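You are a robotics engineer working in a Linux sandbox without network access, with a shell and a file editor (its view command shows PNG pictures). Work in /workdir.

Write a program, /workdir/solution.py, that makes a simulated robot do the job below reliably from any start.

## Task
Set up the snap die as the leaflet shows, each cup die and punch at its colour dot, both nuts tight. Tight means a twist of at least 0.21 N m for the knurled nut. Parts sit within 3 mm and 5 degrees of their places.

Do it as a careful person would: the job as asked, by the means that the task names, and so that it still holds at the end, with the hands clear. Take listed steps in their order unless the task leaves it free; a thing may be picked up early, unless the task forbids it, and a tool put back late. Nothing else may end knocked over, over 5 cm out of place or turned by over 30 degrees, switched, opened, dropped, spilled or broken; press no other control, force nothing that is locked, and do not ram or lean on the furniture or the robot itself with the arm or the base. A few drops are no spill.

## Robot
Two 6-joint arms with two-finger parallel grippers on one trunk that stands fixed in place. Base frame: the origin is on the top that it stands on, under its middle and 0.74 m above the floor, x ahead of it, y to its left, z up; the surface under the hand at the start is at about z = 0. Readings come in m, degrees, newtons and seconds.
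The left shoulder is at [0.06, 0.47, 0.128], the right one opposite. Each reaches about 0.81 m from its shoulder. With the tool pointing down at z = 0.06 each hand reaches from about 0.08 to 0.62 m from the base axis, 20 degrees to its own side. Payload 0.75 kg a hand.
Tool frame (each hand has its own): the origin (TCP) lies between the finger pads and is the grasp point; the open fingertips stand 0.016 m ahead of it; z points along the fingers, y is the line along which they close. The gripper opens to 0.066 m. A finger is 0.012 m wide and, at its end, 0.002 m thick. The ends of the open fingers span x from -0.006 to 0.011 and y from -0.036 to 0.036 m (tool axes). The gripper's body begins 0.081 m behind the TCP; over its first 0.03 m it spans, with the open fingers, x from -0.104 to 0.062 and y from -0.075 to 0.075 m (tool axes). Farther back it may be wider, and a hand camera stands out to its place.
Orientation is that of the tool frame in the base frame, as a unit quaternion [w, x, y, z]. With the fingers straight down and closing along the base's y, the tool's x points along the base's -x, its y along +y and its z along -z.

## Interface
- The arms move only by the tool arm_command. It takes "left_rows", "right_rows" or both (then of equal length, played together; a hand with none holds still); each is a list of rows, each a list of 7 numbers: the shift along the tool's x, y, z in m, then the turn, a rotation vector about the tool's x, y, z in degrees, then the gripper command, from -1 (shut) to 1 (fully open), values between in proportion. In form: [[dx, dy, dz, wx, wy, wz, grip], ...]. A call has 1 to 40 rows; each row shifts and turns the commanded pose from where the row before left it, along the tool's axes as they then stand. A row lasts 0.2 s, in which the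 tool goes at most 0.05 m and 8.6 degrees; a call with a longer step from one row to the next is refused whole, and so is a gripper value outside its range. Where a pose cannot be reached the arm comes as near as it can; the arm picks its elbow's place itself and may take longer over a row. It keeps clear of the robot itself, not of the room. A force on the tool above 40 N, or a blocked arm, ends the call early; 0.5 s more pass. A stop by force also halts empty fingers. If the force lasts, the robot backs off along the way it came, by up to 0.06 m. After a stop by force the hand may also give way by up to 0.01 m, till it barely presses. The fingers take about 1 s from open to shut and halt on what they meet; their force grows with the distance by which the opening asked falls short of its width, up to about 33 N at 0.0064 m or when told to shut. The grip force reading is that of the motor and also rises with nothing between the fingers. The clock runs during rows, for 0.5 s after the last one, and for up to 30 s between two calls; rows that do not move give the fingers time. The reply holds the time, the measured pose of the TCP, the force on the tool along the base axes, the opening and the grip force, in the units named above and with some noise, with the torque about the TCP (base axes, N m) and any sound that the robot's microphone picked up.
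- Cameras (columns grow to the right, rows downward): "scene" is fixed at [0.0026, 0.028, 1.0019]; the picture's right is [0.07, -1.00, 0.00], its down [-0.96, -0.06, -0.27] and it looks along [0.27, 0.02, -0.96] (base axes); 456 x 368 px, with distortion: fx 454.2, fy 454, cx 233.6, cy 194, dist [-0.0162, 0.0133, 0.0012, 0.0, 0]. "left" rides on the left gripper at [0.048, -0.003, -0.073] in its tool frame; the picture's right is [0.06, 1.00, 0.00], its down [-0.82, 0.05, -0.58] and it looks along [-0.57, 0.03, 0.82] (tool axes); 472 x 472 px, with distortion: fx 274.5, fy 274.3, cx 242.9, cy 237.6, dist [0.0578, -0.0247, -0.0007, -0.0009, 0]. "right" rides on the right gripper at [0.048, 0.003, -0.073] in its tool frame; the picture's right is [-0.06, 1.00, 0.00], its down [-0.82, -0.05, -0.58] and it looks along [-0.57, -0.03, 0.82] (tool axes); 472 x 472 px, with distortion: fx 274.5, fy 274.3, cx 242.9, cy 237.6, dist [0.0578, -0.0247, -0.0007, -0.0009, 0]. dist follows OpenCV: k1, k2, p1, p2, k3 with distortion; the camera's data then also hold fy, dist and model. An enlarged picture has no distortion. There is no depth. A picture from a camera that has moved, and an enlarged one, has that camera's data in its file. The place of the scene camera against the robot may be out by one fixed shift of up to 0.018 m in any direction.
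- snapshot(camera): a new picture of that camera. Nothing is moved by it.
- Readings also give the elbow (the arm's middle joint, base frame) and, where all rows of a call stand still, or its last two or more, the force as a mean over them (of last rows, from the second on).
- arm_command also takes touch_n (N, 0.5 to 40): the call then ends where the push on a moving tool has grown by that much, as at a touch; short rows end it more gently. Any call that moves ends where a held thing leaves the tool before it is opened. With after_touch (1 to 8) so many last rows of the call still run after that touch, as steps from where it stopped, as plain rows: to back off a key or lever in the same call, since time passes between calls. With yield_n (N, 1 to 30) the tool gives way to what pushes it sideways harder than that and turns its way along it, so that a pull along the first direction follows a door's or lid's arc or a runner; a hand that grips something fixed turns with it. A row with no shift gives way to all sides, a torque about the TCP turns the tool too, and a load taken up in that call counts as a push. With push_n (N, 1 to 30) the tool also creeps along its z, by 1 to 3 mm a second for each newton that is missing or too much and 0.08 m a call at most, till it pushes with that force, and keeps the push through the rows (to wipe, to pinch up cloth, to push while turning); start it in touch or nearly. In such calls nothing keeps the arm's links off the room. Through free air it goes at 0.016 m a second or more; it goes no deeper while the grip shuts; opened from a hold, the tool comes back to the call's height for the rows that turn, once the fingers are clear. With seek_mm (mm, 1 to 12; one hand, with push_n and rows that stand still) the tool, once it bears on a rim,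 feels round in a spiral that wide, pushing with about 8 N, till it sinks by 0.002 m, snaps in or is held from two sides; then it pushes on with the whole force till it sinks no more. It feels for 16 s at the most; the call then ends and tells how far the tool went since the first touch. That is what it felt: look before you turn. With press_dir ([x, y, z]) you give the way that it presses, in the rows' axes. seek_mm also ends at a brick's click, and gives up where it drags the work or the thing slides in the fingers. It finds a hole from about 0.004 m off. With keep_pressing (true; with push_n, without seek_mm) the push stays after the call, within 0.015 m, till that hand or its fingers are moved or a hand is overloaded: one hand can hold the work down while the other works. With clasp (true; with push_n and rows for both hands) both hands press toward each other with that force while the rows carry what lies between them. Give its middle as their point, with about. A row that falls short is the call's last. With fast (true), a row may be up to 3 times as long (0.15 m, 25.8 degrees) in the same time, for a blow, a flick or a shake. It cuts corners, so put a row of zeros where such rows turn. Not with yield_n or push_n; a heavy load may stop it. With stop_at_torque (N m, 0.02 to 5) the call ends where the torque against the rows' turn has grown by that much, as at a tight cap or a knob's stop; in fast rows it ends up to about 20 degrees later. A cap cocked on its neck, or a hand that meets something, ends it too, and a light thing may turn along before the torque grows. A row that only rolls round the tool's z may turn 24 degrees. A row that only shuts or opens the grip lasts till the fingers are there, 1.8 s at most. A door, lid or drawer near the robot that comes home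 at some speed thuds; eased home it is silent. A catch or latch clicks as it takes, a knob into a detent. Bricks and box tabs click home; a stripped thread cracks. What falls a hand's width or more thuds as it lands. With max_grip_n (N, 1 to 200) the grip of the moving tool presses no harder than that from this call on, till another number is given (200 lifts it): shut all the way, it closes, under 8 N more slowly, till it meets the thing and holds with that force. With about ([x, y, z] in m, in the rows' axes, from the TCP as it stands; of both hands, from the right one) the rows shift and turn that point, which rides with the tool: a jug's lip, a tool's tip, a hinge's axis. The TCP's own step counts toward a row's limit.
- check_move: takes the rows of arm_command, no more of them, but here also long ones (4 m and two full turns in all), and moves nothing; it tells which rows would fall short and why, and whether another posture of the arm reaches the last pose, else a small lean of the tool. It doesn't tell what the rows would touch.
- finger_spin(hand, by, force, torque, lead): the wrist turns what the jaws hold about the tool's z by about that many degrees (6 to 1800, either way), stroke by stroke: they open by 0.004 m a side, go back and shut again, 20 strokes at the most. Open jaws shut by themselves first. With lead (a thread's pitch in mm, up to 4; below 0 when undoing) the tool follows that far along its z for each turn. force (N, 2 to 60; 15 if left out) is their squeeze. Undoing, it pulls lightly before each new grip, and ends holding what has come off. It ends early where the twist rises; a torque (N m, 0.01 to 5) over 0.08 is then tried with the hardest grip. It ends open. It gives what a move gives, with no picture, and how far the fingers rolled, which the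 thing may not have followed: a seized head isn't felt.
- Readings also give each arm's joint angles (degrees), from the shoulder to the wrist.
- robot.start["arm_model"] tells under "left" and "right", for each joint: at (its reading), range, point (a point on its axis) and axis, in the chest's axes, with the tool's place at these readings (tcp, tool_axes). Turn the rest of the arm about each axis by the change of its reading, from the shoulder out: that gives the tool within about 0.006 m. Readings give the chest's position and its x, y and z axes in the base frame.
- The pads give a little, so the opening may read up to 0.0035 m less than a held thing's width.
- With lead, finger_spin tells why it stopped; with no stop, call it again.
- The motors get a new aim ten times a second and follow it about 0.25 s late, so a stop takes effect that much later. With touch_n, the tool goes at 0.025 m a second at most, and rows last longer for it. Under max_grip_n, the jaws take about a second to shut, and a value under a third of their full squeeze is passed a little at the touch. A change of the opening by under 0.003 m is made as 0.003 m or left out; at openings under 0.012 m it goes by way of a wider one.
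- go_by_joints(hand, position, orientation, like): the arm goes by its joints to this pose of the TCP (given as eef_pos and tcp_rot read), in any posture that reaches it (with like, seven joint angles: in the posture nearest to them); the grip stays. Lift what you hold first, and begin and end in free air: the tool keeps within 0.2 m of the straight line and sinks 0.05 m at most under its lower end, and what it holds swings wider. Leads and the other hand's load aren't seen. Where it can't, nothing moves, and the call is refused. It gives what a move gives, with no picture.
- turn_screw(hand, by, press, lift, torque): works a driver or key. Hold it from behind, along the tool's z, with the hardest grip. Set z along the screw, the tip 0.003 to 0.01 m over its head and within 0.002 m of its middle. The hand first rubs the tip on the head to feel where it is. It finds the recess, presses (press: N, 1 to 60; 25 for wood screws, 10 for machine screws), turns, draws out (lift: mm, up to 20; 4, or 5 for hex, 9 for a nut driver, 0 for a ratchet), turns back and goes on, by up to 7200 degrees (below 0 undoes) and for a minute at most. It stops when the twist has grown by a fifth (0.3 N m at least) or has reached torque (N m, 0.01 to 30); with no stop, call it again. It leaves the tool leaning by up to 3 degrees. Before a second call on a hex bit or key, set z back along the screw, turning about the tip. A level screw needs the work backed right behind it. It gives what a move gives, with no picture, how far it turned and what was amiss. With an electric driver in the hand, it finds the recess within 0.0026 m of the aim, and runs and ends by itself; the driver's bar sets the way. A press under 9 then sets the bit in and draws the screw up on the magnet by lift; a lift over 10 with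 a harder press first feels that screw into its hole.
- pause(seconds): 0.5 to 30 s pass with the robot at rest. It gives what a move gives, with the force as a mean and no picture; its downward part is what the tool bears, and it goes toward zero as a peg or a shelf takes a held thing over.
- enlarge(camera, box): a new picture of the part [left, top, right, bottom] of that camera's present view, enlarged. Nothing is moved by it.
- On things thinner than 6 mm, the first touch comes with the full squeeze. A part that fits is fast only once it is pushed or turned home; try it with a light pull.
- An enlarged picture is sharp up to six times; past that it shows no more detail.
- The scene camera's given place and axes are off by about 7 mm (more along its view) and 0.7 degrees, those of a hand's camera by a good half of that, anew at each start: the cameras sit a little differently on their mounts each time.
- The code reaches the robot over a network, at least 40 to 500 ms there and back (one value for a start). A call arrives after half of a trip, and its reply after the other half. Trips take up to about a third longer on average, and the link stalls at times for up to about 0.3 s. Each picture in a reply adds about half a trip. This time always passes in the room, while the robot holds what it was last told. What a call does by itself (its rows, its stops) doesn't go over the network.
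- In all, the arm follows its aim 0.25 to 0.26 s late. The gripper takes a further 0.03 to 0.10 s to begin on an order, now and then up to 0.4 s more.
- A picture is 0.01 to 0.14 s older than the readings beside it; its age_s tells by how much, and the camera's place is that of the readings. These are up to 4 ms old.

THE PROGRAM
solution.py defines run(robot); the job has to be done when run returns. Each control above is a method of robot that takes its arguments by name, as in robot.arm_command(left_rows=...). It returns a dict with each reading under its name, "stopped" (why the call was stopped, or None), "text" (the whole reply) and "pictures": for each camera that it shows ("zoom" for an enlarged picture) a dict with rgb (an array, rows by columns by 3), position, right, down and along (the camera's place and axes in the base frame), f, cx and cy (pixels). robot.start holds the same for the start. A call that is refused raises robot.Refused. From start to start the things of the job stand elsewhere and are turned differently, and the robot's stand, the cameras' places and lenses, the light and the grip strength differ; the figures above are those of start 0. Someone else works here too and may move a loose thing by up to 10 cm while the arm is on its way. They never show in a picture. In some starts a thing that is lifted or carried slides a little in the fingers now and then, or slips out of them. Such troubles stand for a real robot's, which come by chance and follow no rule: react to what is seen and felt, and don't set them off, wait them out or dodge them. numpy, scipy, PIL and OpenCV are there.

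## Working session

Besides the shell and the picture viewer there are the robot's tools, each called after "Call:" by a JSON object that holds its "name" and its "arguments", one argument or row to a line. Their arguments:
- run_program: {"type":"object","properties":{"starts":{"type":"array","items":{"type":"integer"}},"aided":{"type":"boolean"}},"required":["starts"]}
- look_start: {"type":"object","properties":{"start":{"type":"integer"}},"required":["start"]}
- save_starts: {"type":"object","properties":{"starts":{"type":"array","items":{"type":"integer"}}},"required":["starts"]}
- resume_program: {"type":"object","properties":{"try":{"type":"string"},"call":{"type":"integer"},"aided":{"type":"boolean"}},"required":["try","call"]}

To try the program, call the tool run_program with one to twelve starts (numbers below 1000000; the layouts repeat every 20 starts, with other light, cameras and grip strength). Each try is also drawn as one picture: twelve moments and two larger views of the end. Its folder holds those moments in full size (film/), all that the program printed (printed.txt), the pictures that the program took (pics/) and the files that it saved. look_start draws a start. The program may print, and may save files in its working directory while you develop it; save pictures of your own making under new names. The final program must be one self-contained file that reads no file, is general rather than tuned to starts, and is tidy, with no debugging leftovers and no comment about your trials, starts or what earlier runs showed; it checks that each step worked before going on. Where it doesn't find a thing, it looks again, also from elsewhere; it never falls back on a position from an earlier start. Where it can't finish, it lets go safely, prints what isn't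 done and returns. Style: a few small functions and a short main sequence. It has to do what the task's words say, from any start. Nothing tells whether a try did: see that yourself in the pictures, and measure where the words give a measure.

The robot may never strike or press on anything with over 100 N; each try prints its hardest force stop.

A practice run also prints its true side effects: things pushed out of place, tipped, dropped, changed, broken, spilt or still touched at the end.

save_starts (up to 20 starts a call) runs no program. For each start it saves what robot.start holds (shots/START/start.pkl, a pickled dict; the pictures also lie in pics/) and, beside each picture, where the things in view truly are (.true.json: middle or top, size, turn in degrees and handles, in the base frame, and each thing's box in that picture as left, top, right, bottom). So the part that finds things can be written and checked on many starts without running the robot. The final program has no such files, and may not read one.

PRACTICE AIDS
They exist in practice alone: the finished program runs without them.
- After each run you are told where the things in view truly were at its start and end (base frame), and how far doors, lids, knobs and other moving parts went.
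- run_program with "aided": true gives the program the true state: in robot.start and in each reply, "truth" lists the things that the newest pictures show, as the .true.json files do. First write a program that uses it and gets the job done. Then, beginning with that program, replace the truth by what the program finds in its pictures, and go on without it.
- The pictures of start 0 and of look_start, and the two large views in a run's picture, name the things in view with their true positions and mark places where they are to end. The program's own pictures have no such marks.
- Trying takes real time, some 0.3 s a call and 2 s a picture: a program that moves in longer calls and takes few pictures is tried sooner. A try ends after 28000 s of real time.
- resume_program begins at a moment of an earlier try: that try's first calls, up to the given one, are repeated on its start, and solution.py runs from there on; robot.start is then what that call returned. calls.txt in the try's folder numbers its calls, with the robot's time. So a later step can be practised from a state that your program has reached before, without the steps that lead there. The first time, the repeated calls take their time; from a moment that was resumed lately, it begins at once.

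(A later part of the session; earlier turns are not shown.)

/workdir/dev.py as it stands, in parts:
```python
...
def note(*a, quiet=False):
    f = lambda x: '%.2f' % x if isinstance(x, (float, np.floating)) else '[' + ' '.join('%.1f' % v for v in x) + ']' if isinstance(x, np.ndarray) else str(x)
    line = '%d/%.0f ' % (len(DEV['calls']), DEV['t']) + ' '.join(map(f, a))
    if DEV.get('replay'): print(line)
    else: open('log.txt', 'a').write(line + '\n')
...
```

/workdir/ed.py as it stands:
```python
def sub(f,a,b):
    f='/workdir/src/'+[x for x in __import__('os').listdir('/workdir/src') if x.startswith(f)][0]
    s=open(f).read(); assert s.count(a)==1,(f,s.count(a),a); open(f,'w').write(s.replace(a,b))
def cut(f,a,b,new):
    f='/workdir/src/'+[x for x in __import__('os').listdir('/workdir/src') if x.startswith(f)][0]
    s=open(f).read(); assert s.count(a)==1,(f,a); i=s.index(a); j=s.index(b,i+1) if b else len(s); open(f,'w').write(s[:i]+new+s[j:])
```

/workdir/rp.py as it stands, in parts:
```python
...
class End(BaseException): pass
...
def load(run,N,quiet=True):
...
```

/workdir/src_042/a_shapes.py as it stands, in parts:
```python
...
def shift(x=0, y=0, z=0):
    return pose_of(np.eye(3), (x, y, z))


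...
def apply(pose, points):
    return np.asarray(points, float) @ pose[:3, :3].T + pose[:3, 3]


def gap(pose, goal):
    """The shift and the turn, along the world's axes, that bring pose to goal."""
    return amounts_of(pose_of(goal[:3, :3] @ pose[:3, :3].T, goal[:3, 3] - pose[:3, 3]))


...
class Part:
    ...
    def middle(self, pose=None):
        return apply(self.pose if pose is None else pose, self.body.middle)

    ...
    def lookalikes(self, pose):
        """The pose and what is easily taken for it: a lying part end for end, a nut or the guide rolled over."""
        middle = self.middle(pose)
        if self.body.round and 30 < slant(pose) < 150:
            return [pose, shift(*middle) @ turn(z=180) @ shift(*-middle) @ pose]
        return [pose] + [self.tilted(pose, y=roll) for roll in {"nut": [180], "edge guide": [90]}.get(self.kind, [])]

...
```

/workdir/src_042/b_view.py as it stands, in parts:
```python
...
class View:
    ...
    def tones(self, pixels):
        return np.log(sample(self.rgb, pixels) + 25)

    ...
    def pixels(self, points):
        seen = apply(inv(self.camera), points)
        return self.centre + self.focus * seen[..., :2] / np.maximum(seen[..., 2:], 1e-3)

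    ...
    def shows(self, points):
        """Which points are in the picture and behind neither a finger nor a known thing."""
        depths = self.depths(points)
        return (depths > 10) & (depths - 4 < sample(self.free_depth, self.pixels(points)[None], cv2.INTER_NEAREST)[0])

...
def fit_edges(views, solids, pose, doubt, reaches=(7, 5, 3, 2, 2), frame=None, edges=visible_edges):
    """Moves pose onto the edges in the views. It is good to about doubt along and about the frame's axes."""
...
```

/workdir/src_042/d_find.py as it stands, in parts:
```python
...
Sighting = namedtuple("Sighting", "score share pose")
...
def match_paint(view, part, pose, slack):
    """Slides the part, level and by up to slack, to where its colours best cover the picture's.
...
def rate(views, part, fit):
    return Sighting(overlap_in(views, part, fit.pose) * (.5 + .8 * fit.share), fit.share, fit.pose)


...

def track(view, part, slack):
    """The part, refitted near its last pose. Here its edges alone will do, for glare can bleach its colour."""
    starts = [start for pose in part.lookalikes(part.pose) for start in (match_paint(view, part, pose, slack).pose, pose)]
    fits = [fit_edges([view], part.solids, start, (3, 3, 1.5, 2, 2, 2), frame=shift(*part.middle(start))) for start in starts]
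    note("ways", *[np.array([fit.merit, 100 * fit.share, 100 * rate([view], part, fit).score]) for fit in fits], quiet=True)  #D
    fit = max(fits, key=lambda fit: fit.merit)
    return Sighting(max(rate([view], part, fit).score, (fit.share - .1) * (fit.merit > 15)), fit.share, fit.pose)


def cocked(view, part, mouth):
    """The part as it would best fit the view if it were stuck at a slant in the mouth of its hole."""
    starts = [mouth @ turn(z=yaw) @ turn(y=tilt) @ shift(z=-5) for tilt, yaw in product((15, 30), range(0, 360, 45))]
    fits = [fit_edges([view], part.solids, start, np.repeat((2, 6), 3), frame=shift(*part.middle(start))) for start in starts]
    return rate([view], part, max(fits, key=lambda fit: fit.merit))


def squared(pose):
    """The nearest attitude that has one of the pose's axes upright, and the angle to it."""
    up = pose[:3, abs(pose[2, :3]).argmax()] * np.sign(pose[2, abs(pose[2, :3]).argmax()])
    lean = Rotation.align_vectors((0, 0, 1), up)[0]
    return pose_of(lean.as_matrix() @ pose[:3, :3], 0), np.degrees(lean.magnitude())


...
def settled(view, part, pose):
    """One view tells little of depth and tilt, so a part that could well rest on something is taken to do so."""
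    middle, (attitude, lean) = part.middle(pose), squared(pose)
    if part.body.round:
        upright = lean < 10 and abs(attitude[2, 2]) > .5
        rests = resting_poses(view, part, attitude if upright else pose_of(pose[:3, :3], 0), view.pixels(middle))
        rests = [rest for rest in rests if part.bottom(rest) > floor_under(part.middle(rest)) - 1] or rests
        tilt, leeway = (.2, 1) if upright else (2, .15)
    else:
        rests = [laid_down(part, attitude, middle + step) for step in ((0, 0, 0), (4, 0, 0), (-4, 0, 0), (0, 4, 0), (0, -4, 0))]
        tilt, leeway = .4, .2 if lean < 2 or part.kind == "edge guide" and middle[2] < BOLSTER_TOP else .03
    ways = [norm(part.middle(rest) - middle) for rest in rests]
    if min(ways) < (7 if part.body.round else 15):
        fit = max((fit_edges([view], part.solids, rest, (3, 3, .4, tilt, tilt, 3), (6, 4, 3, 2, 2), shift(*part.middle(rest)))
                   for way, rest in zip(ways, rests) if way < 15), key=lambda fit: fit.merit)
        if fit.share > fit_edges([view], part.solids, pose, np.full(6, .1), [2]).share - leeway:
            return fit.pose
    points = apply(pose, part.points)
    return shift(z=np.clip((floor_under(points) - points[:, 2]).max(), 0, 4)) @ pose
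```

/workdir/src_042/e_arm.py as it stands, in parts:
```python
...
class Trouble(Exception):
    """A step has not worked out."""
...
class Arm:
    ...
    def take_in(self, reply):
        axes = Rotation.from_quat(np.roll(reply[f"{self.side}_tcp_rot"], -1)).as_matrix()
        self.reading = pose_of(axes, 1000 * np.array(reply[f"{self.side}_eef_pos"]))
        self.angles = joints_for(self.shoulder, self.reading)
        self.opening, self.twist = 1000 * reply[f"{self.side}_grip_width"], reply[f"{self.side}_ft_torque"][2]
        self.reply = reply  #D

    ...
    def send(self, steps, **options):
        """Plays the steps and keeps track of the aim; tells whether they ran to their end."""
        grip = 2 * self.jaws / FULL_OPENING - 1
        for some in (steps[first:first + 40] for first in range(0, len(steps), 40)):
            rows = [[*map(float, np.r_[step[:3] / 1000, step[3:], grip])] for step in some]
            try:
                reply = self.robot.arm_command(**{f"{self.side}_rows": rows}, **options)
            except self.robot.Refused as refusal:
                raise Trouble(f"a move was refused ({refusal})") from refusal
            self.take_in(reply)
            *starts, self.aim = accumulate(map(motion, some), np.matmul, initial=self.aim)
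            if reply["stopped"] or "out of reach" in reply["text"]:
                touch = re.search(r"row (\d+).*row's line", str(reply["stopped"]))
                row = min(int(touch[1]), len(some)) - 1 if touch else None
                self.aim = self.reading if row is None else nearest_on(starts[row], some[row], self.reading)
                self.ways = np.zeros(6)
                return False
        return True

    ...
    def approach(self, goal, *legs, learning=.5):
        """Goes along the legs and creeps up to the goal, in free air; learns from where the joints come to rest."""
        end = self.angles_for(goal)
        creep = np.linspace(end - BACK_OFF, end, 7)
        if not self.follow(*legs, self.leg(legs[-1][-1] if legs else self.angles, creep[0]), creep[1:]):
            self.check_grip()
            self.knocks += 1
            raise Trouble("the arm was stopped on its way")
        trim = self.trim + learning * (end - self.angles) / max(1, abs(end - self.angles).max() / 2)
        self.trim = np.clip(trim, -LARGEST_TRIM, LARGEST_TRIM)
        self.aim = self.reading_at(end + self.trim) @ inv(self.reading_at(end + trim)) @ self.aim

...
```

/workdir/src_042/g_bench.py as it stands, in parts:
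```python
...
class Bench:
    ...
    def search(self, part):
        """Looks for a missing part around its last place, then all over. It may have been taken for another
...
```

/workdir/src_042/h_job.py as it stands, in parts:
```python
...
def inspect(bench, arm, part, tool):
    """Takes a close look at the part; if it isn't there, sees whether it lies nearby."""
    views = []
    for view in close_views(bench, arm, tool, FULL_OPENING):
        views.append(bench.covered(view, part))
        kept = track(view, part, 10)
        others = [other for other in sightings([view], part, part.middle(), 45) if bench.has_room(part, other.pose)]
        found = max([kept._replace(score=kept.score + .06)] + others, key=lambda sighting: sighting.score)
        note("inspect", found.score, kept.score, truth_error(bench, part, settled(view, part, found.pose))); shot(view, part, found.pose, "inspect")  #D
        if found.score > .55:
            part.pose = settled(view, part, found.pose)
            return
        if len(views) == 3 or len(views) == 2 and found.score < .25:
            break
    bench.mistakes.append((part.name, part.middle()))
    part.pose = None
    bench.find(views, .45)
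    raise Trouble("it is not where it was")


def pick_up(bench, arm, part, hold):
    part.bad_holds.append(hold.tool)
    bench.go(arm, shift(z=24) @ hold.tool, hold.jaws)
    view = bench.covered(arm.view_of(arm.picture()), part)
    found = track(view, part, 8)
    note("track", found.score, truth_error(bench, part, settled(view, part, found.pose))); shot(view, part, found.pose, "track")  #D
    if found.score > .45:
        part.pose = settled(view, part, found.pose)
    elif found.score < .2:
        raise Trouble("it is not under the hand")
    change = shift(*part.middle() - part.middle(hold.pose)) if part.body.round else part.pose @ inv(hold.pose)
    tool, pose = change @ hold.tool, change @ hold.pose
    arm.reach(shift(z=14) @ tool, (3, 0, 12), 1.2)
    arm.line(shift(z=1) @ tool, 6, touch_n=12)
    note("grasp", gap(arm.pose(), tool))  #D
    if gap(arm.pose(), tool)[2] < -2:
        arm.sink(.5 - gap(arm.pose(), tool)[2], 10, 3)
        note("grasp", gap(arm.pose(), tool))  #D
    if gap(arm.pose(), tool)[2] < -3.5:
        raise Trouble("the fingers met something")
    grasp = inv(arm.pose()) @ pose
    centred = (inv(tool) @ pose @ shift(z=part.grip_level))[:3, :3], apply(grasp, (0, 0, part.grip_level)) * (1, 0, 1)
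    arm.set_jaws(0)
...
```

View /workdir/v/a.png

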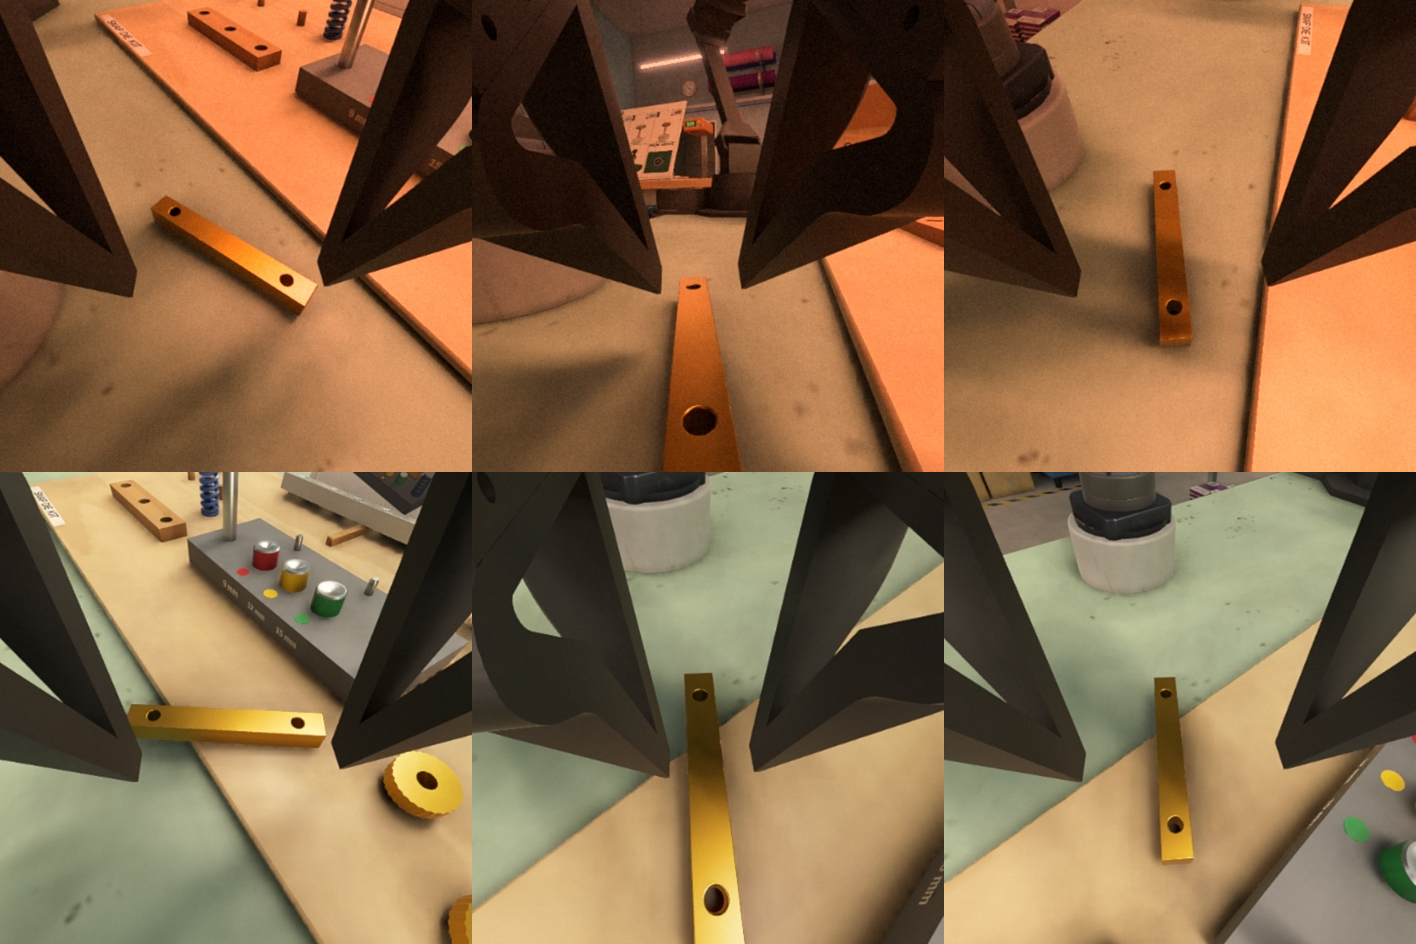

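```bash
cd /workdir && cat > t61.py <<'E'
import glob,re
n=0
for f in sorted(glob.glob('runs/03[5-9]_*/log.txt')+glob.glob('runs/04*/log.txt')):
    last=None
    for l in open(f):
        m=re.match(r'(\S+) == (?:put_on |take_off )?(.*?) \[',l)
        if m: name=m[2]
        m=re.match(r'(\S+) (inspect|track) (\S+).* E\((.*?)\) t(\d+):(\d+)',l)
        if not m: continue
        e=[float(x) for x in m[4].split()]
        if m[2]=='inspect': last=(int(m[5]),int(m[6]),m[3],e)
        elif last:
            n+=1
            fold=lambda t:min(t,180-t) if name in('spring','edge guide','punch plate') else t
            if abs(fold(last[0])-fold(int(m[5])))>12 or abs(fold(last[0])-fold(last[1]))>12 or max(abs(a-b) for a,b in zip(e,last[3]))>4: print(f[5:-8],m[1],name,'inspect',last,'track',m[3],m[5],m[6],e)
print(n)
E
python t61.py | cut -c1-160; cat t49.py | head -30
```

```text
035_start156 443/970 nut inspect (0, 180, '0.82', [2.0, -3.7, -0.2]) track 0.83 0 180 [1.1, -2.3, -0.1]
036_start156 4/984 nut inspect (180, 180, '0.79', [1.8, -1.5, -0.1]) track 0.93 1 180 [0.7, -2.1, -2.9]
037_start212 114/311 edge guide inspect (7, 10, '0.87', [6.0, -6.8, -1.6]) track 0.76 11 10 [-0.1, -1.3, -0.4]
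037_start218 82/254 red cup die inspect (91, 90, '1.01', [-0.9, 1.3, -0.2]) track 0.75 93 90 [-7.5, 6.2, 0.3]
039_start1014 47/179 green cup die inspect (0, 0, '0.89', [0.1, 1.0, -0.5]) track 0.00 0 0 [-56.6, 30.0, -0.5]
039_start1037 142/379 edge guide inspect (90, 0, '1.03', [-0.0, 0.8, -0.3]) track 0.91 180 0 [0.7, -0.6, -0.2]
039_start248 141/467 yellow cup die inspect (87, 90, '0.86', [0.3, 0.3, -0.5]) track 0.77 84 90 [7.3, 6.8, -0.3]
040_start1015 184/1464 nut inspect (0, 9, '0.65', [0.0, -3.9, -7.9]) track 0.68 6 9 [0.8, -1.1, -1.6]
042_start2004 299/750 nut inspect (180, 180, '0.87', [-0.1, -0.6, -0.1]) track 0.90 0 180 [-0.4, -2.2, 0.1]
042_start2004 451/1161 nut inspect (180, 180, '0.84', [-0.8, 0.3, -0.1]) track 0.92 0 180 [-1.3, -1.0, -0.1]
042_start2009 139/421 edge guide inspect (90, 0, '0.78', [0.1, 1.1, -0.2]) track 0.67 180 0 [-1.0, 0.2, -0.3]
042_start2009 185/523 edge guide inspect (6, 90, '0.78', [-0.1, -0.6, -0.1]) track 0.78 7 90 [-0.5, -1.4, 1.2]
042_start2009 329/842 edge guide inspect (89, 90, '0.99', [-0.7, 1.2, -3.4]) track 0.82 177 90 [0.8, -0.5, -0.4]
042_start2009 509/1422 red cup die inspect (83, 39, '0.55', [-0.9, -7.2, 2.7]) track 0.00 83 39 [-6.4, 9.9, 2.7]
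042_start2009 514/1459 red cup die inspect (83, 39, '0.61', [-1.6, -6.4, 2.8]) track 0.34 82 39 [0.3, 2.2, 2.7]
042_start2009 630/1820 yellow cup die inspect (12, 34, '0.57', [-8.8, -0.4, 5.6]) track 0.22 14 34 [-7.4, -0.5, 5.5]
042_start2009 662/1957 yellow cup die inspect (86, 90, '0.64', [6.3, -6.9, -0.3]) track 0.67 89 90 [0.1, -0.2, 0.2]
042_start2013 130/417 red cup die inspect (91, 90, '0.96', [-0.6, 1.9, -0.0]) track 0.75 85 90 [-8.3, 4.0, -0.9]
042_start2013 147/487 red cup die inspect (92, 90, '0.93', [0.5, 1.7, 0.1]) track 0.75 92 90 [-8.7, 3.3, 0.2]
042_start2015 121/351 edge guide inspect (0, 0, '0.96', [-0.5, -1.4, -0.2]) track 0.99 90 0 [-0.5, -1.6, -0.3]
666
# in-hand fit regression: t49.py 'run glob' from to
import rp,pickle,sys,glob,numpy as np,cv2,io,contextlib
def src(d):
    G={}; exec(compile(''.join(open(f).read() for f in sorted(glob.glob('/workdir/%s/*.py'%d)))+open('/workdir/dev.py').read(),'x','exec'),G); G['DEV']['replay']='/workdir/v/r/'; G['shot']=lambda *a:0; G['note']=lambda *a,**k:0; return G
Gs=[src('src_035'),src('src')]
class A: pass
for run in sorted(glob.glob(sys.argv[1])):
  rp.RUN[0]=run
  st,calls=pickle.load(open(run+'/calls.pkl','rb'))
  for c in pickle.load(open(run+'/cases.pkl','rb')):
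    if not int(sys.argv[2])<=c['call']<=int(sys.argv[3]): continue
    out=[]
    for G in Gs:
        a=A(); a.held=G['Part'](c['kind'],c['colour']); a.first_grasp=c['first']; a.pose=lambda:c['tool']; a.grasp=a.first_grasp
        pic=rp.decode(calls[c['call']-1][2])['pictures'][c['side']]
        v=G['View'](pic,c['camera'],c['white']); v.mask_fingers(c['tool'],c['opening'])
        G['DEV']['truth']=c['truth']; G['DEV']['B']=c['B']
        a.held.source=np.eye(4); G['measure_grasp'](a,v); out.append(G['truth_error'](None,a.held,c['tool']@a.grasp))
    if out[0]!=out[1] or len(sys.argv)>4: print(run[-8:],c['call'],c['kind'],out[0],'|',out[1])
```

```bash
cd /workdir && grep -vE ' reach | ways | die [0-9]|learn| grip | stroke |!! cup|>> None hardest' runs/042_start2009/log.txt | awk -F/ '$1>=158 && $1<=700' | grep -vE 'inhand|lineup' | cut -c1-150
```

```text
170/489 lower True [28.4 0.3 50.6] [-1.4 -2.5 -1.4]
171/490 lower True [28.7 2.9 50.9] [-0.3 -0.4 -1.0]
175/496 seated 0.21 0.35 [-0.1 -0.0 3.4 0.2 0.1 -1.0] E(5.8 -6.2 0.3) t0:90
177/500 seated 0.42 0.55 [-0.1 -0.0 13.0 0.2 -0.0 0.4] E(9.2 -2.3 0.2) t0:90
179/507 seated 0.29 0.35 [-0.2 0.2 -6.4 -0.2 -0.1 -0.1] E(10.0 -1.4 0.5) t0:90
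181/511 seated 0.26 0.23 [0.9 -0.2 12.2 0.2 0.6 0.1] E(9.9 -1.7 0.1) t0:90
181/511 TROUBLE it does not sit right
181/511 == put_on edge guide [31.1 3.6 51.2]
183/515 inspect 0.78 0.60 E(-0.1 -0.6 -0.1) t6:90
183/515 move right True 3.14 [23.2 6.9 51.2] [-0.1 0.1 -1.0] [31.8 5.7 54.6] [-0.1 0.0 -1.0]
185/523 track 0.78 E(-0.5 -1.4 1.2) t7:90
187/527 grasp [-0.9 -0.5 -3.3 0.1 -0.1 -0.1]
188/528 grasp [-0.7 -0.7 -0.9 0.1 -0.1 -0.1]
190/531 lifted 13.50 [4.8 0.0 21.0]
200/550 lower True [31.8 4.1 43.2] [-1.0 -0.9 1.0]
205/559 lower True [33.3 5.8 41.9] [-2.5 -2.6 -0.9]
213/576 lower True [31.8 5.0 41.0] [-0.7 -0.1 -1.0]
221/590 lower True [32.5 3.3 40.7] [-1.8 -2.2 -0.4]
241/633 lower True [30.3 3.9 39.0] [-1.3 -1.5 -1.3]
242/634 lower True [29.9 3.4 39.0] [-1.4 -3.3 -1.0]
249/648 lower True [32.7 5.9 41.1] [-2.5 -3.8 -2.4]
262/675 lower True [30.9 2.8 41.7] [-3.0 -4.3 -2.0]
279/710 lower True [33.2 7.2 41.6] [-3.7 -5.6 -3.1]
287/727 lower True [30.5 4.3 40.4] [-0.7 -3.0 -0.2]
296/744 lower True [30.7 4.7 40.4] [-1.9 -3.9 -1.6]
318/791 lower True [32.4 2.3 42.4] [-3.1 -6.9 -2.3]
318/791 TROUBLE it did not go in
322/799 lower False [19.7 6.0 30.0] [1.5 2.7 3.9]
324/802 == put_on edge guide [20.5 6.1 36.9]
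326/808 inspect 0.99 0.90 E(-0.7 1.2 -3.4) t89:90
326/808 move left False 18.83 [20.4 17.4 46.2] [0.5 -0.0 -0.9] [-100.5 -96.1 72.6] [-0.9 0.0 -0.5]
329/842 track 0.82 E(0.8 -0.5 -0.4) t177:90
330/846   >> None left hand out of reach, approached as far as the arm can: row 13 (row 13: joint 2 at its end (1 is at the shoulder); short by 0.001 
330/846 TROUBLE the arm was stopped on its way
330/846 == put_on edge guide [21.8 7.5 37.6]
334/863 inspect 0.85 0.79 E(-0.6 0.6 -0.1) t180:90
334/863 push right [19.1 -57.8 51.9] [-0.0 0.0 -1.0] [0.0 41.0 0.0]
339/882 pushed [2.7 39.3 0.6 -0.3 -0.2 0.1] [-3.1 -6.7 1.3] E(3.8 -9.8 -0.1) t180:90
340/883 TROUBLE the fingers could not get at it
340/883 == put_on edge guide [13.8 27.2 37.9]
343/893 inspect 1.04 0.98 E(0.2 -0.1 0.0) t90:90
343/893 push right [13.5 -25.9 51.8] [-0.0 0.0 -1.0] [0.0 41.0 0.0]
348/930 pushed [2.4 39.4 2.4 0.5 -0.4 -0.3] [-4.1 -6.4 0.2] E(2.4 -12.4 0.0) t90:90
349/931 TROUBLE the fingers could not get at it
349/931 == put_on edge guide [11.4 57.6 38.0]
351/957 inspect 1.10 1.04 E(-0.2 0.7 -0.0) t90:90
351/957 move right False 13.23 [9.0 65.3 51.6] [-0.7 0.0 -0.7] [-100.5 -94.4 70.4] [0.7 0.0 -0.7]
353/984 track 0.85 E(-0.4 -1.0 0.0) t90:90
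355/988 grasp [-0.7 -1.2 -2.8 -0.1 0.1 0.0]
356/990 grasp [-1.3 -1.7 -2.5 -0.6 0.0 0.0]
358/992 lifted 13.50 [8.1 -7.5 14.7]
364/1008 lower True [-93.1 -105.5 62.4] [-1.3 -3.4 -2.3]
366/1011 == put_on edge guide [-100.1 -105.5 62.4]
369/1040 inspect 0.84 0.78 E(0.9 -0.5 -0.2) t90:90
369/1040 move right True 4.87 [-109.5 -104.2 71.2] [-0.9 -0.0 -0.4] [32.0 -3.1 53.5] [0.4 0.0 -0.9]
371/1065 track 0.88 E(2.2 -0.9 1.0) t90:90
374/1072 grasp [-0.5 0.0 -0.7 0.0 0.2 0.1]
376/1074 lifted 13.50 [3.8 0.0 19.9]
381/1087 lower True [31.9 4.8 32.8] [-1.7 -2.4 3.8]
385/1093 seated 0.83 0.94 [0.6 -0.1 -1.0 -0.2 0.4 -0.0] E(-0.0 -0.6 0.8) t0:0
385/1093 == put_on spring [89.2 342.1 30.0]
389/1106 inspect 0.82 0.76 E(1.5 -0.9 -0.4) t0:0
389/1106 move left True 0.09 [88.4 339.0 47.0] [-0.1 0.0 -1.0] [-4.6 87.7 72.8] [-0.1 0.0 -1.0]
391/1110 track 0.67 E(1.4 -0.5 -0.0) t0:0
393/1114 grasp [0.5 0.4 -1.0 -0.3 -0.3 0.1]
395/1117 lifted 20.80 [6.4 0.0 38.5]
402/1135 lower False [-5.5 88.8 33.7] [-0.4 -1.1 1.8]
406/1140 seated 0.58 0.74 [0.1 0.2 -0.9 -0.3 -0.2 -0.0] E(0.8 -1.2 -1.1) t0:0
406/1140 == put_on spring [77.2 172.9 31.3]
409/1147 inspect 0.82 0.76 E(1.0 -0.7 -0.5) t0:0
409/1147 move left False 2.61 [78.1 171.4 46.9] [-0.1 0.0 -1.0] [-99.3 -1.2 46.9] [-0.1 0.0 -1.0]
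411/1153 track 0.73 E(1.0 -0.3 -0.2) t0:0
413/1157 grasp [-0.0 1.5 -1.0 0.4 0.2 0.2]
415/1159 lifted 19.50 [7.6 0.0 38.3]
419/1170 lower True [-99.3 1.6 9.3] [-0.2 2.3 0.1]
421/1172 == put_on spring [-99.3 1.5 31.8]
425/1184 inspect 0.75 0.69 E(-0.5 -0.3 -0.4) t0:0
425/1184 move right True 0.00 [-96.9 4.2 46.1] [-0.0 0.0 -1.0] [1.8 -80.6 70.4] [-0.0 0.0 -1.0]
427/1189 track 0.69 E(-0.4 -0.6 -0.2) t0:0
430/1195 grasp [0.3 -1.6 -2.7 0.1 0.2 -0.0]
431/1196 grasp [0.7 -0.7 1.3 0.5 0.0 -0.0]
433/1199 lifted 19.50 [2.7 0.0 35.7]
439/1214 lower False [-4.2 -81.3 31.7] [-0.8 -1.0 2.0]
443/1219 seated 0.51 0.69 [-0.3 -0.0 3.0 -0.1 -0.8 -0.0] E(-0.2 -0.2 0.4) t0:0
449/1234 check green cup die [0.0 100.0] [0.0 100.0] E(3.9 -29.9 -6.0) t0:34
449/1234 check red cup die [20.6 100.0] [47.5 100.0] E(-0.6 -3.9 -5.0) t0:39
449/1234 check yellow cup die [22.2 100.0] [48.1 100.0] E(3.2 4.1 -6.0) t0:34
449/1234 check edge guide [63.6 100.0] [84.9 100.0] E(-0.8 -0.1 0.5) t0:0
449/1234 check spring [0.0 0.0] [85.9 93.0] E(-0.7 0.1 0.0) t0:0
449/1234 check spring [77.9 93.4] [50.3 20.5] E(0.1 0.1 0.0) t0:0
449/1234 == put_on green cup die [-4.1 -29.9 37.6]
452/1248 inspect 0.35 0.29 E(-6.1 -27.6 -5.9) t1:34
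454/1254 inspect 0.42 0.36 E(-8.5 -33.8 -5.9) t0:34
456/1258 inspect 0.43 0.37 E(-10.4 -24.5 -5.8) t0:34
456/1258 TROUBLE it is not where it was
456/1258 == put_on green cup die [76.2 -15.7 18.0]
458/1273 inspect 0.94 0.88 E(0.0 -0.6 0.2) t92:90
458/1273 move right False 10.34 [77.5 -16.5 31.3] [-0.0 0.0 -1.0] [-96.5 -105.0 30.8] [-0.0 0.0 -1.0]
460/1287 track 0.90 E(-0.3 -0.4 0.3) t92:90
462/1291 grasp [-0.6 -0.4 -2.0 0.0 -0.1 0.0]
464/1294 lifted 18.50 [-12.9 -0.0 14.2]
468/1303 lower True [-83.0 -105.4 18.1] [-1.0 -0.1 0.2]
470/1305 == put_on green cup die [-100.1 -105.4 18.1]
472/1318 inspect 0.91 0.85 E(-0.1 -0.1 -0.2) t91:90
472/1318 move right False 7.85 [-105.6 -106.1 32.3] [-0.7 0.0 -0.7] [-100.0 -94.4 34.9] [0.7 0.0 -0.7]
474/1331 track 0.71 E(-0.0 -0.9 0.4) t90:90
478/1340 grasp [0.1 -0.5 -1.4 -0.0 -0.1 -0.2]
480/1343 lifted 18.20 [-5.6 0.0 26.8]
484/1355 lower True [-100.7 -105.2 8.3] [1.5 5.2 3.1]
486/1358 == put_on green cup die [-100.6 -105.2 25.4]
488/1364 inspect 0.74 0.68 E(-0.4 -0.4 -0.5) t0:0
488/1364 move right True 0.19 [-100.4 -101.4 37.5] [-0.0 0.0 -1.0] [-4.1 -26.9 52.0] [-0.0 0.0 -1.0]
490/1369 track 0.65 E(-0.6 -0.6 -0.7) t0:0
492/1373 grasp [-0.1 -1.2 -2.2 0.1 0.0 -0.2]
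493/1374 grasp [1.3 -1.6 0.6 0.3 0.0 -0.1]
495/1377 lifted 18.20 [4.5 -0.0 27.9]
500/1387 lower True [-4.5 -30.4 20.4] [0.3 0.3 0.8]
504/1392 seated 0.67 0.57 [-0.2 0.1 -0.4 -0.0 -0.1 0.0] E(-0.3 -0.5 0.0) t0:0
504/1392 == put_on red cup die [-5.6 38.1 37.6]
506/1400 inspect 0.55 0.43 E(-0.9 -7.2 2.7) t83:39
506/1400 move left True 6.74 [-6.6 46.6 53.7] [-0.8 0.2 -0.6] [-5.6 46.1 51.4] [0.5 0.0 -0.9]
509/1422 track 0.00 E(-6.4 9.9 2.7) t83:39
509/1422 TROUBLE it is not under the hand
509/1422 == put_on red cup die [-5.6 39.3 41.3]
512/1444 inspect 0.61 0.55 E(-1.6 -6.4 2.8) t83:39
512/1444 move left False 7.97 [-6.0 49.3 51.8] [0.6 -0.2 -0.8] [-98.9 -98.7 39.1] [-0.7 0.0 -0.7]
514/1459 track 0.34 E(0.3 2.2 2.7) t82:39
516/1463 grasp [0.2 -1.2 -0.2 -0.2 0.1 -0.2]
518/1465 lifted 18.50 [13.7 -0.0 26.9]
523/1481   >> None left hand out of reach, approached as far as the arm can: row 1 (row 1: the arm is stretched; short by 0.012 m and 1.0 degrees) / h
523/1481 TROUBLE the arm was stopped on its way
531/1503 lower True [-8.3 23.7 47.8] [2.9 -3.9 2.2]
533/1506 == put_on red cup die [-6.1 40.5 49.8]
536/1525 inspect 0.07 0.01 E(-5.7 -11.9 8.0) t83:90
538/1529 inspect 0.76 0.57 E(-0.5 -0.4 0.1) t92:90
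538/1529 move left False 8.30 [-6.9 59.3 54.4] [-0.7 0.0 -0.7] [-105.3 110.8 34.9] [0.7 0.0 -0.7]
540/1544 track 0.00 E(-0.5 -0.4 0.1) t92:90
540/1544 TROUBLE it is not under the hand
540/1544 == put_on red cup die [-6.6 53.1 41.0]
543/1564 inspect 0.87 0.81 E(-0.5 0.6 -0.2) t90:90
543/1564 move left False 8.07 [-6.8 64.3 50.2] [0.7 -0.0 -0.7] [-98.9 -98.7 39.1] [-0.7 0.0 -0.7]
545/1579 track 0.85 E(-0.1 0.2 -0.1) t91:90
547/1583 grasp [0.7 0.0 -0.7 -0.1 -0.3 0.0]
549/1586 lifted 18.20 [12.1 -0.0 26.3]
554/1600 lower False [-99.0 -105.2 9.3] [0.0 2.5 5.1]
556/1602 == put_on red cup die [-99.0 -105.1 26.3]
560/1616 inspect 0.63 0.57 E(0.0 -0.5 -0.5) t0:0
560/1616 move right True 0.27 [-96.1 -104.4 37.5] [-0.0 0.0 -1.0] [-3.1 35.6 52.0] [-0.0 0.0 -1.0]
562/1621 track 0.60 E(-0.7 -0.6 -0.7) t0:0
564/1625 grasp [-0.4 -0.4 -2.5 0.0 0.0 -0.3]
565/1626 grasp [0.1 -0.7 -0.1 0.0 0.0 -0.3]
567/1629 lifted 18.20 [3.1 0.0 28.6]
573/1642 lower True [-5.3 37.5 19.7] [-1.8 -2.6 -1.8]
577/1649 seated 0.64 0.46 [0.0 -0.2 0.3 0.1 0.3 -0.0] E(0.2 0.9 -0.4) t0:0
577/1649 == put_on yellow cup die [-4.8 4.1 37.6]
579/1656 inspect 0.39 0.29 E(-9.0 -0.4 4.7) t0:34
581/1660 inspect 0.06 0.00 E(3.0 3.0 -6.5) t1:34
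581/1660 TROUBLE it is not where it was
620/1770 find nut 0.90 E(0.0 -0.3 -1.8) t2:0
620/1770 find nut 0.77 E(-0.3 -0.6 -0.4) t10:0
620/1770 find yellow punch 0.64 E(0.7 -0.7 -1.3) t1:0
620/1770 == put_on yellow cup die [-15.3 -0.1 48.0]
623/1800 inspect 0.50 0.44 E(-15.2 1.8 5.4) t11:34
625/1805 inspect 0.41 0.35 E(-0.9 -5.3 5.5) t15:34
627/1811 inspect 0.57 0.51 E(-8.8 -0.4 5.6) t12:34
627/1811 move right True 0.37 [-18.5 0.5 61.6] [-0.2 -0.1 -1.0] [-1.3 4.0 51.6] [-0.0 0.0 -1.0]
630/1820 track 0.22 E(-7.4 -0.5 5.5) t14:34
633/1826 grasp [1.1 0.0 -2.3 0.1 -0.1 -0.1]
634/1827 grasp [1.5 -0.5 -0.5 -0.0 -0.1 0.0]
635/1829   >> stopped in row 1 (right hand): the held thing left the tool; the commanded pose is now the measured one hardest press of base, trunk or 
636/1830 == put_on yellow cup die [-17.6 -0.9 49.0]
638/1836 inspect 0.37 0.31 E(-33.6 17.4 3.5) t12:90
640/1841 inspect 0.72 0.19 E(-0.3 0.8 0.3) t92:90
640/1841 push right [21.4 -50.9 52.2] [-0.0 0.0 -1.0] [-27.5 47.6 0.0]
645/1864 pushed [-0.8 0.3 -0.9 -1.1 0.5 -0.6] [-0.5 0.0 7.9] E(-0.7 0.9 0.3) t92:90
646/1866 TROUBLE the fingers could not get at it
646/1866 == put_on yellow cup die [11.9 -16.8 41.2]
649/1888 inspect 0.75 0.69 E(0.7 -0.7 -0.3) t87:90
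649/1888 push right [29.5 -53.4 52.0] [-0.0 0.0 -1.0] [-27.5 47.6 0.0]
655/1916 pushed [-1.0 1.5 1.1 -1.8 0.4 -1.0] [0.6 1.6 3.4] E(0.2 0.0 -0.3) t87:90
656/1918 TROUBLE the fingers could not get at it
656/1918 == put_on yellow cup die [13.2 -17.4 40.9]
659/1937 inspect 0.64 0.58 E(6.3 -6.9 -0.3) t86:90
659/1937 move right False 19.15 [11.6 -18.3 54.7] [-0.3 0.2 -0.9] [-101.3 -105.0 32.9] [-0.4 0.0 -0.9]
662/1957 track 0.67 E(0.1 -0.2 0.2) t89:90
665/1964 grasp [-0.2 -0.2 -11.7 0.1 0.3 -0.3]
666/1966 grasp [-1.8 -4.8 -6.2 -1.0 1.0 -0.5]
666/1966 TROUBLE the fingers met something
666/1966 == put_on yellow cup die [13.0 -17.7 41.3]
669/1986 inspect 0.69 0.63 E(-0.8 0.3 -0.3) t88:90
669/1986 move right False 18.67 [9.4 -7.5 54.8] [-0.4 0.2 -0.9] [-100.0 -92.4 32.9] [-0.4 0.0 -0.9]
672/2007 track 0.68 E(0.9 -1.3 -0.0) t87:90
674/2011 grasp [-0.6 -1.7 -6.1 -0.4 0.4 -0.0]
675/2012 grasp [-2.1 -3.2 -5.7 -0.7 1.1 -0.4]
675/2012 TROUBLE the fingers met something
675/2012 == put_on yellow cup die [14.3 -10.1 41.3]
679/2037 inspect 0.68 0.62 E(-0.4 0.3 -0.2) t90:90
679/2037 move right False 19.05 [7.6 -7.8 52.1] [-0.0 -0.3 -0.9] [-96.5 -105.0 30.8] [-0.0 0.0 -1.0]
682/2056 track 0.76 E(-0.3 0.4 -0.1) t91:90
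684/2060 grasp [-0.9 -1.6 -7.1 -0.8 0.6 -0.1]
685/2061 grasp [-2.1 -4.2 -4.4 -1.6 0.9 0.1]
685/2061 TROUBLE the fingers met something
685/2061 == put_on yellow cup die [13.1 -8.5 40.8]
688/2084 inspect 0.71 0.65 E(0.2 0.2 0.1) t90:90
688/2084 move right False 18.75 [9.2 -3.9 52.4] [-0.0 -0.3 -0.9] [-96.5 -105.0 30.8] [-0.0 0.0 -1.0]
691/2107 track 0.75 E(-0.5 0.0 -0.1) t91:90
694/2114 grasp [-0.2 -2.9 -6.8 -0.5 0.2 -0.1]
695/2115 grasp [-0.2 -4.0 -4.8 -0.7 0.3 -0.1]
695/2115 TROUBLE the fingers met something
695/2115 == put_on yellow cup die [13.8 -4.9 40.8]
698/2138 inspect 0.61 0.55 E(0.7 -0.7 -0.3) t87:90
698/2138 move right False 19.80 [11.6 -8.0 53.3] [-0.2 0.3 -0.9] [-100.9 -105.0 31.7] [-0.1 0.0 -1.0]
700/2154 track 0.68 E(-0.1 -0.0 0.2) t90:90
```

```bash
cd /workdir && cat > t62.py <<'E'
# collects guide views: t62.py src run
import rp,sys,glob,pickle,numpy as np,os,io,contextlib
run=sys.argv[2]; OUT=[]
def source(extra=''):
    G={}
    s=''.join(open(f).read() for f in sorted(glob.glob('/workdir/%s/*.py'%sys.argv[1])))+open('/workdir/dev.py').read()
    exec(compile(s,'x','exec'),G); G['shot']=lambda *a:0
    old=G['settled']; seen=set()
    def settled(view,part,pose):
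        r=old(view,part,pose); n=len(G['DEV']['calls'])
        if part.kind=='spring': raise rp.End()
        if part.kind=='edge guide' and n not in seen:
            seen.add(n); OUT.append(dict(run=run,call=n,rgb=np.uint8(view.rgb),free=np.float16(view.free_depth),camera=view.camera,focus=view.focus,centre=view.centre,pose=r,truth=G['truth_error'](None,part,r)))
        return r
    G['settled']=settled
    return G
rp.source=source
os.system=lambda c:0
with contextlib.redirect_stdout(io.StringIO()): rp.load(run,2000)
os.makedirs('gv',exist_ok=True); pickle.dump(OUT,open('gv/%s.pkl'%run[5:],'wb')); print(run,len(OUT))
E
( for r in runs/042_*; do echo src_042 $r; done; for r in runs/039_*; do echo src_038 $r; done; for r in runs/037_*; do echo src_037 $r; done ) > jobs.txt; export OMP_NUM_THREADS=1 OPENBLAS_NUM_THREADS=1; time (cat jobs.txt | timeout 560 xargs -P2 -L1 python t62.py 2>&1 | tail -40)
```

```text
runs/042_start2001 2
runs/042_start2002 2
runs/042_start1008 4
runs/042_start2003 4
runs/042_start2004 2
runs/042_start2005 2
runs/042_start2006 3
runs/042_start2007 2
runs/042_start2010 2
real	9m20.020s
user	14m49.326s
sys	0m2.061s
```

```bash
cd /workdir && python - <<'E'
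import pickle,glob,re,collections
C=collections.Counter()
for r in ['runs/042_start2009','runs/040_start1015','runs/042_start2004']:
    st,calls=pickle.load(open(r+'/calls.pkl','rb'))
    for n,k,c in calls:
        if c.get('stopped'): C[re.sub(r'[\d.]+','N',c['stopped'])[:170]]+=1
for k,v in C.items(): print(v,k)
E
grep -h 'leant\|hardest press' runs/03[5-9]_*/log.txt runs/04*/log.txt | grep -v 'None hardest' | cut -c1-200 | head; grep -l 'leant\|hardest press' runs/*/log.txt
```

```text
10 stopped in row N (left hand): the force on the tool changed by as much as was asked; the commanded pose now lies on the row's line, as far along as the tool got
40 stopped in row N (right hand): the force on the tool changed by as much as was asked; the commanded pose now lies on the row's line, as far along as the tool got
1 stopped in row N (right hand): the arm was blocked (forearm on something outside); the commanded pose is now the measured one
4 stopped in row N (right hand): the held thing left the tool; the commanded pose is now the measured one
2 stopped in row N (left hand): the torque grew by the amount asked; the commanded pose is now the measured one
2 stopped in row N (right hand): the torque grew by the amount asked; the commanded pose is now the measured one
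3 stopped in row N (left hand): the held thing left the tool; the commanded pose is now the measured one
10 stopped in row N (left hand): the force on the tool passed its limit at N N (the readings are from after the stop); the commanded pose is now the measured one
143/382   >> stopped in row 11 (right hand): the arm was blocked (hand on something outside); the commanded pose is now the measured one the right wrist leant on something, up to 32 N / stopped in row
144/384   >> None the right wrist leant on something, up to 13 N
140/424   >> stopped in row 12 (right hand): the arm was blocked (forearm on something outside); the commanded pose is now the measured one the right forearm leant on something, up to 43 N / hardest p
141/426   >> None the right wrist leant on something, up to 9 N / hardest press of base, trunk or arm so far: 43 N
330/846   >> None left hand out of reach, approached as far as the arm can: row 13 (row 13: joint 2 at its end (1 is at the shoulder); short by 0.001 m and 5.0 degrees) / hardest press of base, trunk 
523/1481   >> None left hand out of reach, approached as far as the arm can: row 1 (row 1: the arm is stretched; short by 0.012 m and 1.0 degrees) / hardest press of base, trunk or arm so far: 43 N
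635/1829   >> stopped in row 1 (right hand): the held thing left the tool; the commanded pose is now the measured one hardest press of base, trunk or arm so far: 43 N / stopped in row 1 (right hand): 
runs/039_start1037/log.txt
runs/042_start2009/log.txt
```

```bash
cd /workdir && grep -h . runs/038_*/printed.txt | sort | uniq -c; ( echo src_042 runs/042_start2009; echo src_042 runs/042_start2015; echo src_038 runs/039_start1037; echo src_042 runs/042_start2013; grep -v '042_\|1037' jobs.txt ) > jobs2.txt; export OMP_NUM_THREADS=1 OPENBLAS_NUM_THREADS=1; nohup sh -c 'cat jobs2.txt | xargs -P2 -L1 python t62.py' > jobs2.log 2>&1 &
cd /workdir && python - <<'E'
from ed import *
cut('d','def track(view, part, slack):','def cocked','''def track(view, part, poses, slack):
    """The part, refitted near the best of these poses. Here its edges alone will do, for glare can bleach its colour."""
    starts = [start for pose in poses for start in (match_paint(view, part, pose, slack).pose, pose)]
    fits = [fit_edges([view], part.solids, start, (3, 3, 1.5, 2, 2, 2), frame=shift(*part.middle(start))) for start in starts]
    note("ways", *[np.array([fit.merit, 100 * fit.share, 100 * rate([view], part, fit).score]) for fit in fits], quiet=True)  #D
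    fit = max(fits, key=lambda fit: fit.merit)
    return Sighting(max(rate([view], part, fit).score, (fit.share - .1) * (fit.merit > 15)), fit.share, fit.pose)


def hole_evidence(view, part, pose):
    """Above 0 where a bar's holes that should show are darker than the metal beside them, below 0 where they aren't."""
    eye, evidence = apply(inv(pose), view.camera[:3, 3]), 0
    patch = np.array(list(product((-2, 0, 2), (-2, 0, 2), [0])))
    for hole in part.solids[1:]:
        sight = eye - hole.middle
        spots = apply(pose, hole.middle + patch + np.outer((0, 8, -8), (0, 1, 0))[:, None])
        if sight[2] * np.sign(hole.middle[2] - part.body.middle[2]) > .25 * norm(sight) and view.shows(spots[0]).all():
            inside, *beside = view.tones(view.pixels(spots)).mean(2)
            evidence += np.clip(np.median(beside, 1).min() - np.percentile(inside, 25), 0, .5) - .15
    return evidence


''')
E
cat > t63.py <<'E'
import rp,pickle,glob,numpy as np
G=rp.source(); part=G['Part']('edge guide','yellow'); R=[]
for f in sorted(glob.glob('gv/*.pkl')):
  for c in pickle.load(open(f,'rb')):
    v=G['View'].__new__(G['View']); v.rgb=np.float32(c['rgb']); v.free_depth=np.float32(c['free']); v.camera,v.focus,v.centre=c['camera'],c['focus'],c['centre']; v.size=np.array([472,472])
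    ways=part.lookalikes(c['pose']); t=int(c['truth'].split(':')[-1]) if ':' in c['truth'] else 0; t=min(t,180-t)
    ways.sort(key=lambda w:abs(min(G['slant'](w),180-G['slant'](w))-t))
    e=[G['hole_evidence'](v,part,w) for w in ways]; R.append(e)
    if e[0]-e[1]<.35: print(c['run'][5:],c['call'],c['truth'],np.round(e,2))
R=np.array(R); print(len(R),np.percentile(R[:,0],[0,10,50]),np.percentile(R[:,1],[50,90,100]))
E
python t63.py
```

```text
      1 Not in place: punch plate, edge guide, spring, spring, red punch, yellow punch, green punch, nut, nut, yellow cup die.
      1 Stopped: the yellow cup die was not found.
     11 The snap die is set up.
      1 edge guide: the arm was stopped on its way
      1 green cup die: it is not where it was
      1 green cup die: the fingers could not get at it
      2 green cup die: the fingers met something
      1 green punch: it slipped out of the fingers
      2 nut: it is not where it was
      1 punch plate: the fingers could not get at it
      3 spring: it slipped out of the fingers
      1 spring: the fingers could not get at it
      1 spring: the fingers met something
      1 yellow cup die: it does not sit right
      8 yellow cup die: it is not where it was
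      1 yellow cup die: it slipped out of the fingers
042_start1008 191 E(-0.3 -0.9 -0.2) t90:90 [ 0.1 -0.3]
042_start1008 194 E(0.2 -0.9 0.1) t90:90 [ 0.  -0.3]
042_start1008 211 E(3.1 3.0 -0.4) t90:90 [ 0.  -0.1]
042_start2003 104 E(0.3 -0.8 -0.4) t0:0 [0.2 0. ]
042_start2003 121 E(-1.4 -0.2 -0.1) t0:0 [0.2 0. ]
042_start2006 101 E(36.4 -43.8 6.6) t101:0 [-0.3  0. ]
042_start2006 103 E(-2.1 2.7 -1.9) t4:0 [-0.  -0.3]
042_start2007 111 E(-0.7 -0.9 -0.3) t0:0 [0.2 0. ]
23 [-0.3  0.   0.7] [0. 0. 0.]
```

```bash
cd /workdir && python - <<'E'
from ed import *
sub('d','''    middle, (attitude, lean) = part.middle(pose), squared(pose)
    if part.body.round:
        upright''','''    if part.kind == "edge guide":
        pose = max(part.lookalikes(pose), key=lambda way: max(hole_evidence(view, part, way @ shift(y=y)) for y in range(-6, 7, 3)))
    middle, (attitude, lean) = part.middle(pose), squared(pose)
    if part.body.round:
        upright''')
sub('h','kept = track(view, part, 10)','kept = track(view, part, part.lookalikes(part.pose), 10)')
sub('h','found = track(view, part, 8)','found = track(view, part, part.lookalikes(part.pose), 8)')
sub('h','''    tool, pose = change @ hold.tool, change @ hold.pose
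''','''    tool, pose = change @ hold.tool, change @ hold.pose
    if norm(gap(hold.tool, tool)) > 20:
        raise Trouble("it lies otherwise than it seemed")
''')
sub('e','''            self.knocks += 1
''','')
sub('e','''            self.take_in(reply)
            *starts''','''            self.take_in(reply)
            self.knocks += bool(re.search("blocked|passed its limit", str(reply["stopped"])))
            *starts''')
s=open('t63.py').read().replace("e=[G['hole_evidence'](v,part,w) for w in ways]","e=[max(G['hole_evidence'](v,part,w@G['shift'](y=y)) for y in range(-6,7,3)) for w in ways]")
open('t64.py','w').write(s)
E
sleep 500; cat jobs2.log | tr '\n' ' '; python t64.py
```

```text
runs/042_start2015 4 runs/039_start1037 4 runs/042_start2009 14 runs/042_start2013 2 runs/039_start1009 4 042_start1008 191 E(-0.3 -0.9 -0.2) t90:90 [ 0.1 -0.3]
042_start1008 194 E(0.2 -0.9 0.1) t90:90 [ 0.  -0.1]
042_start1008 211 E(3.1 3.0 -0.4) t90:90 [0.  0.3]
042_start2003 104 E(0.3 -0.8 -0.4) t0:0 [0.2 0. ]
042_start2003 121 E(-1.4 -0.2 -0.1) t0:0 [0.3 0. ]
042_start2006 101 E(36.4 -43.8 6.6) t101:0 [-0.3  0. ]
042_start2007 111 E(-0.7 -0.9 -0.3) t0:0 [0.2 0. ]
042_start2009 183 E(-0.1 -0.6 -0.1) t6:90 [ 0.  -0.2]
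042_start2009 185 E(-0.5 -1.4 1.2) t7:90 [ 0.  -0.3]
042_start2009 326 E(-0.7 1.2 -3.4) t89:90 [ 0.  -0.2]
042_start2009 329 E(0.8 -0.5 -0.4) t177:90 [0.  0.1]
042_start2009 334 E(-0.6 0.6 -0.1) t180:90 [ 0.  -0.2]
042_start2009 343 E(0.2 -0.1 0.0) t90:90 [ 0.  -0.2]
042_start2009 351 E(-0.2 0.7 -0.0) t90:90 [ 0.  -0.1]
042_start2009 353 E(-0.4 -1.0 0.0) t90:90 [ 0.  -0.1]
042_start2009 369 E(0.9 -0.5 -0.2) t90:90 [0.  0.4]
042_start2009 371 E(2.2 -0.9 1.0) t90:90 [0.2 0. ]
042_start2015 129 E(0.1 -1.9 -0.3) t180:0 [0.2 0. ]
51 [-0.3  0.   0.7] [0.  0.  0.4]
```

```bash
cd /workdir && cat > t65.py <<'E'
import rp,pickle,glob,numpy as np,cv2,sys
G=rp.source(); part=G['Part']('edge guide','yellow'); ims=[]
for f in sorted(glob.glob('gv/*.pkl')):
  for c in pickle.load(open(f,'rb')):
    v=G['View'].__new__(G['View']); v.rgb=np.float32(c['rgb']); v.free_depth=np.float32(c['free']); v.camera,v.focus,v.centre=c['camera'],c['focus'],c['centre']; v.size=np.array([472,472])
    ways=part.lookalikes(c['pose'])
    e=[max(G['hole_evidence'](v,part,w@G['shift'](y=y)) for y in range(-6,7,3)) for w in ways]
    if abs(e[0]-e[1])<float(sys.argv[1]) or e[1]>e[0] or max(e)<.45 and 't90' in c['truth']:
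        im=G['overlay'](v,[(part.solids,ways[int(e[1]>e[0])])],2,pad=15,size=280)
        cv2.putText(im,'%s %d %.2f %.2f'%(c['run'][-4:],c['call'],*e),(3,16),0,.55,(0,0,255),2); ims.append(im)
print(len(ims)); ims=ims[:20]; ims+=[ims[0]*0]*(-len(ims)%5)
cv2.imwrite('v/a.png',np.vstack([np.hstack(ims[i:i+5]) for i in range(0,len(ims),5)]))
E
python t65.py .2
```

```text
18
```

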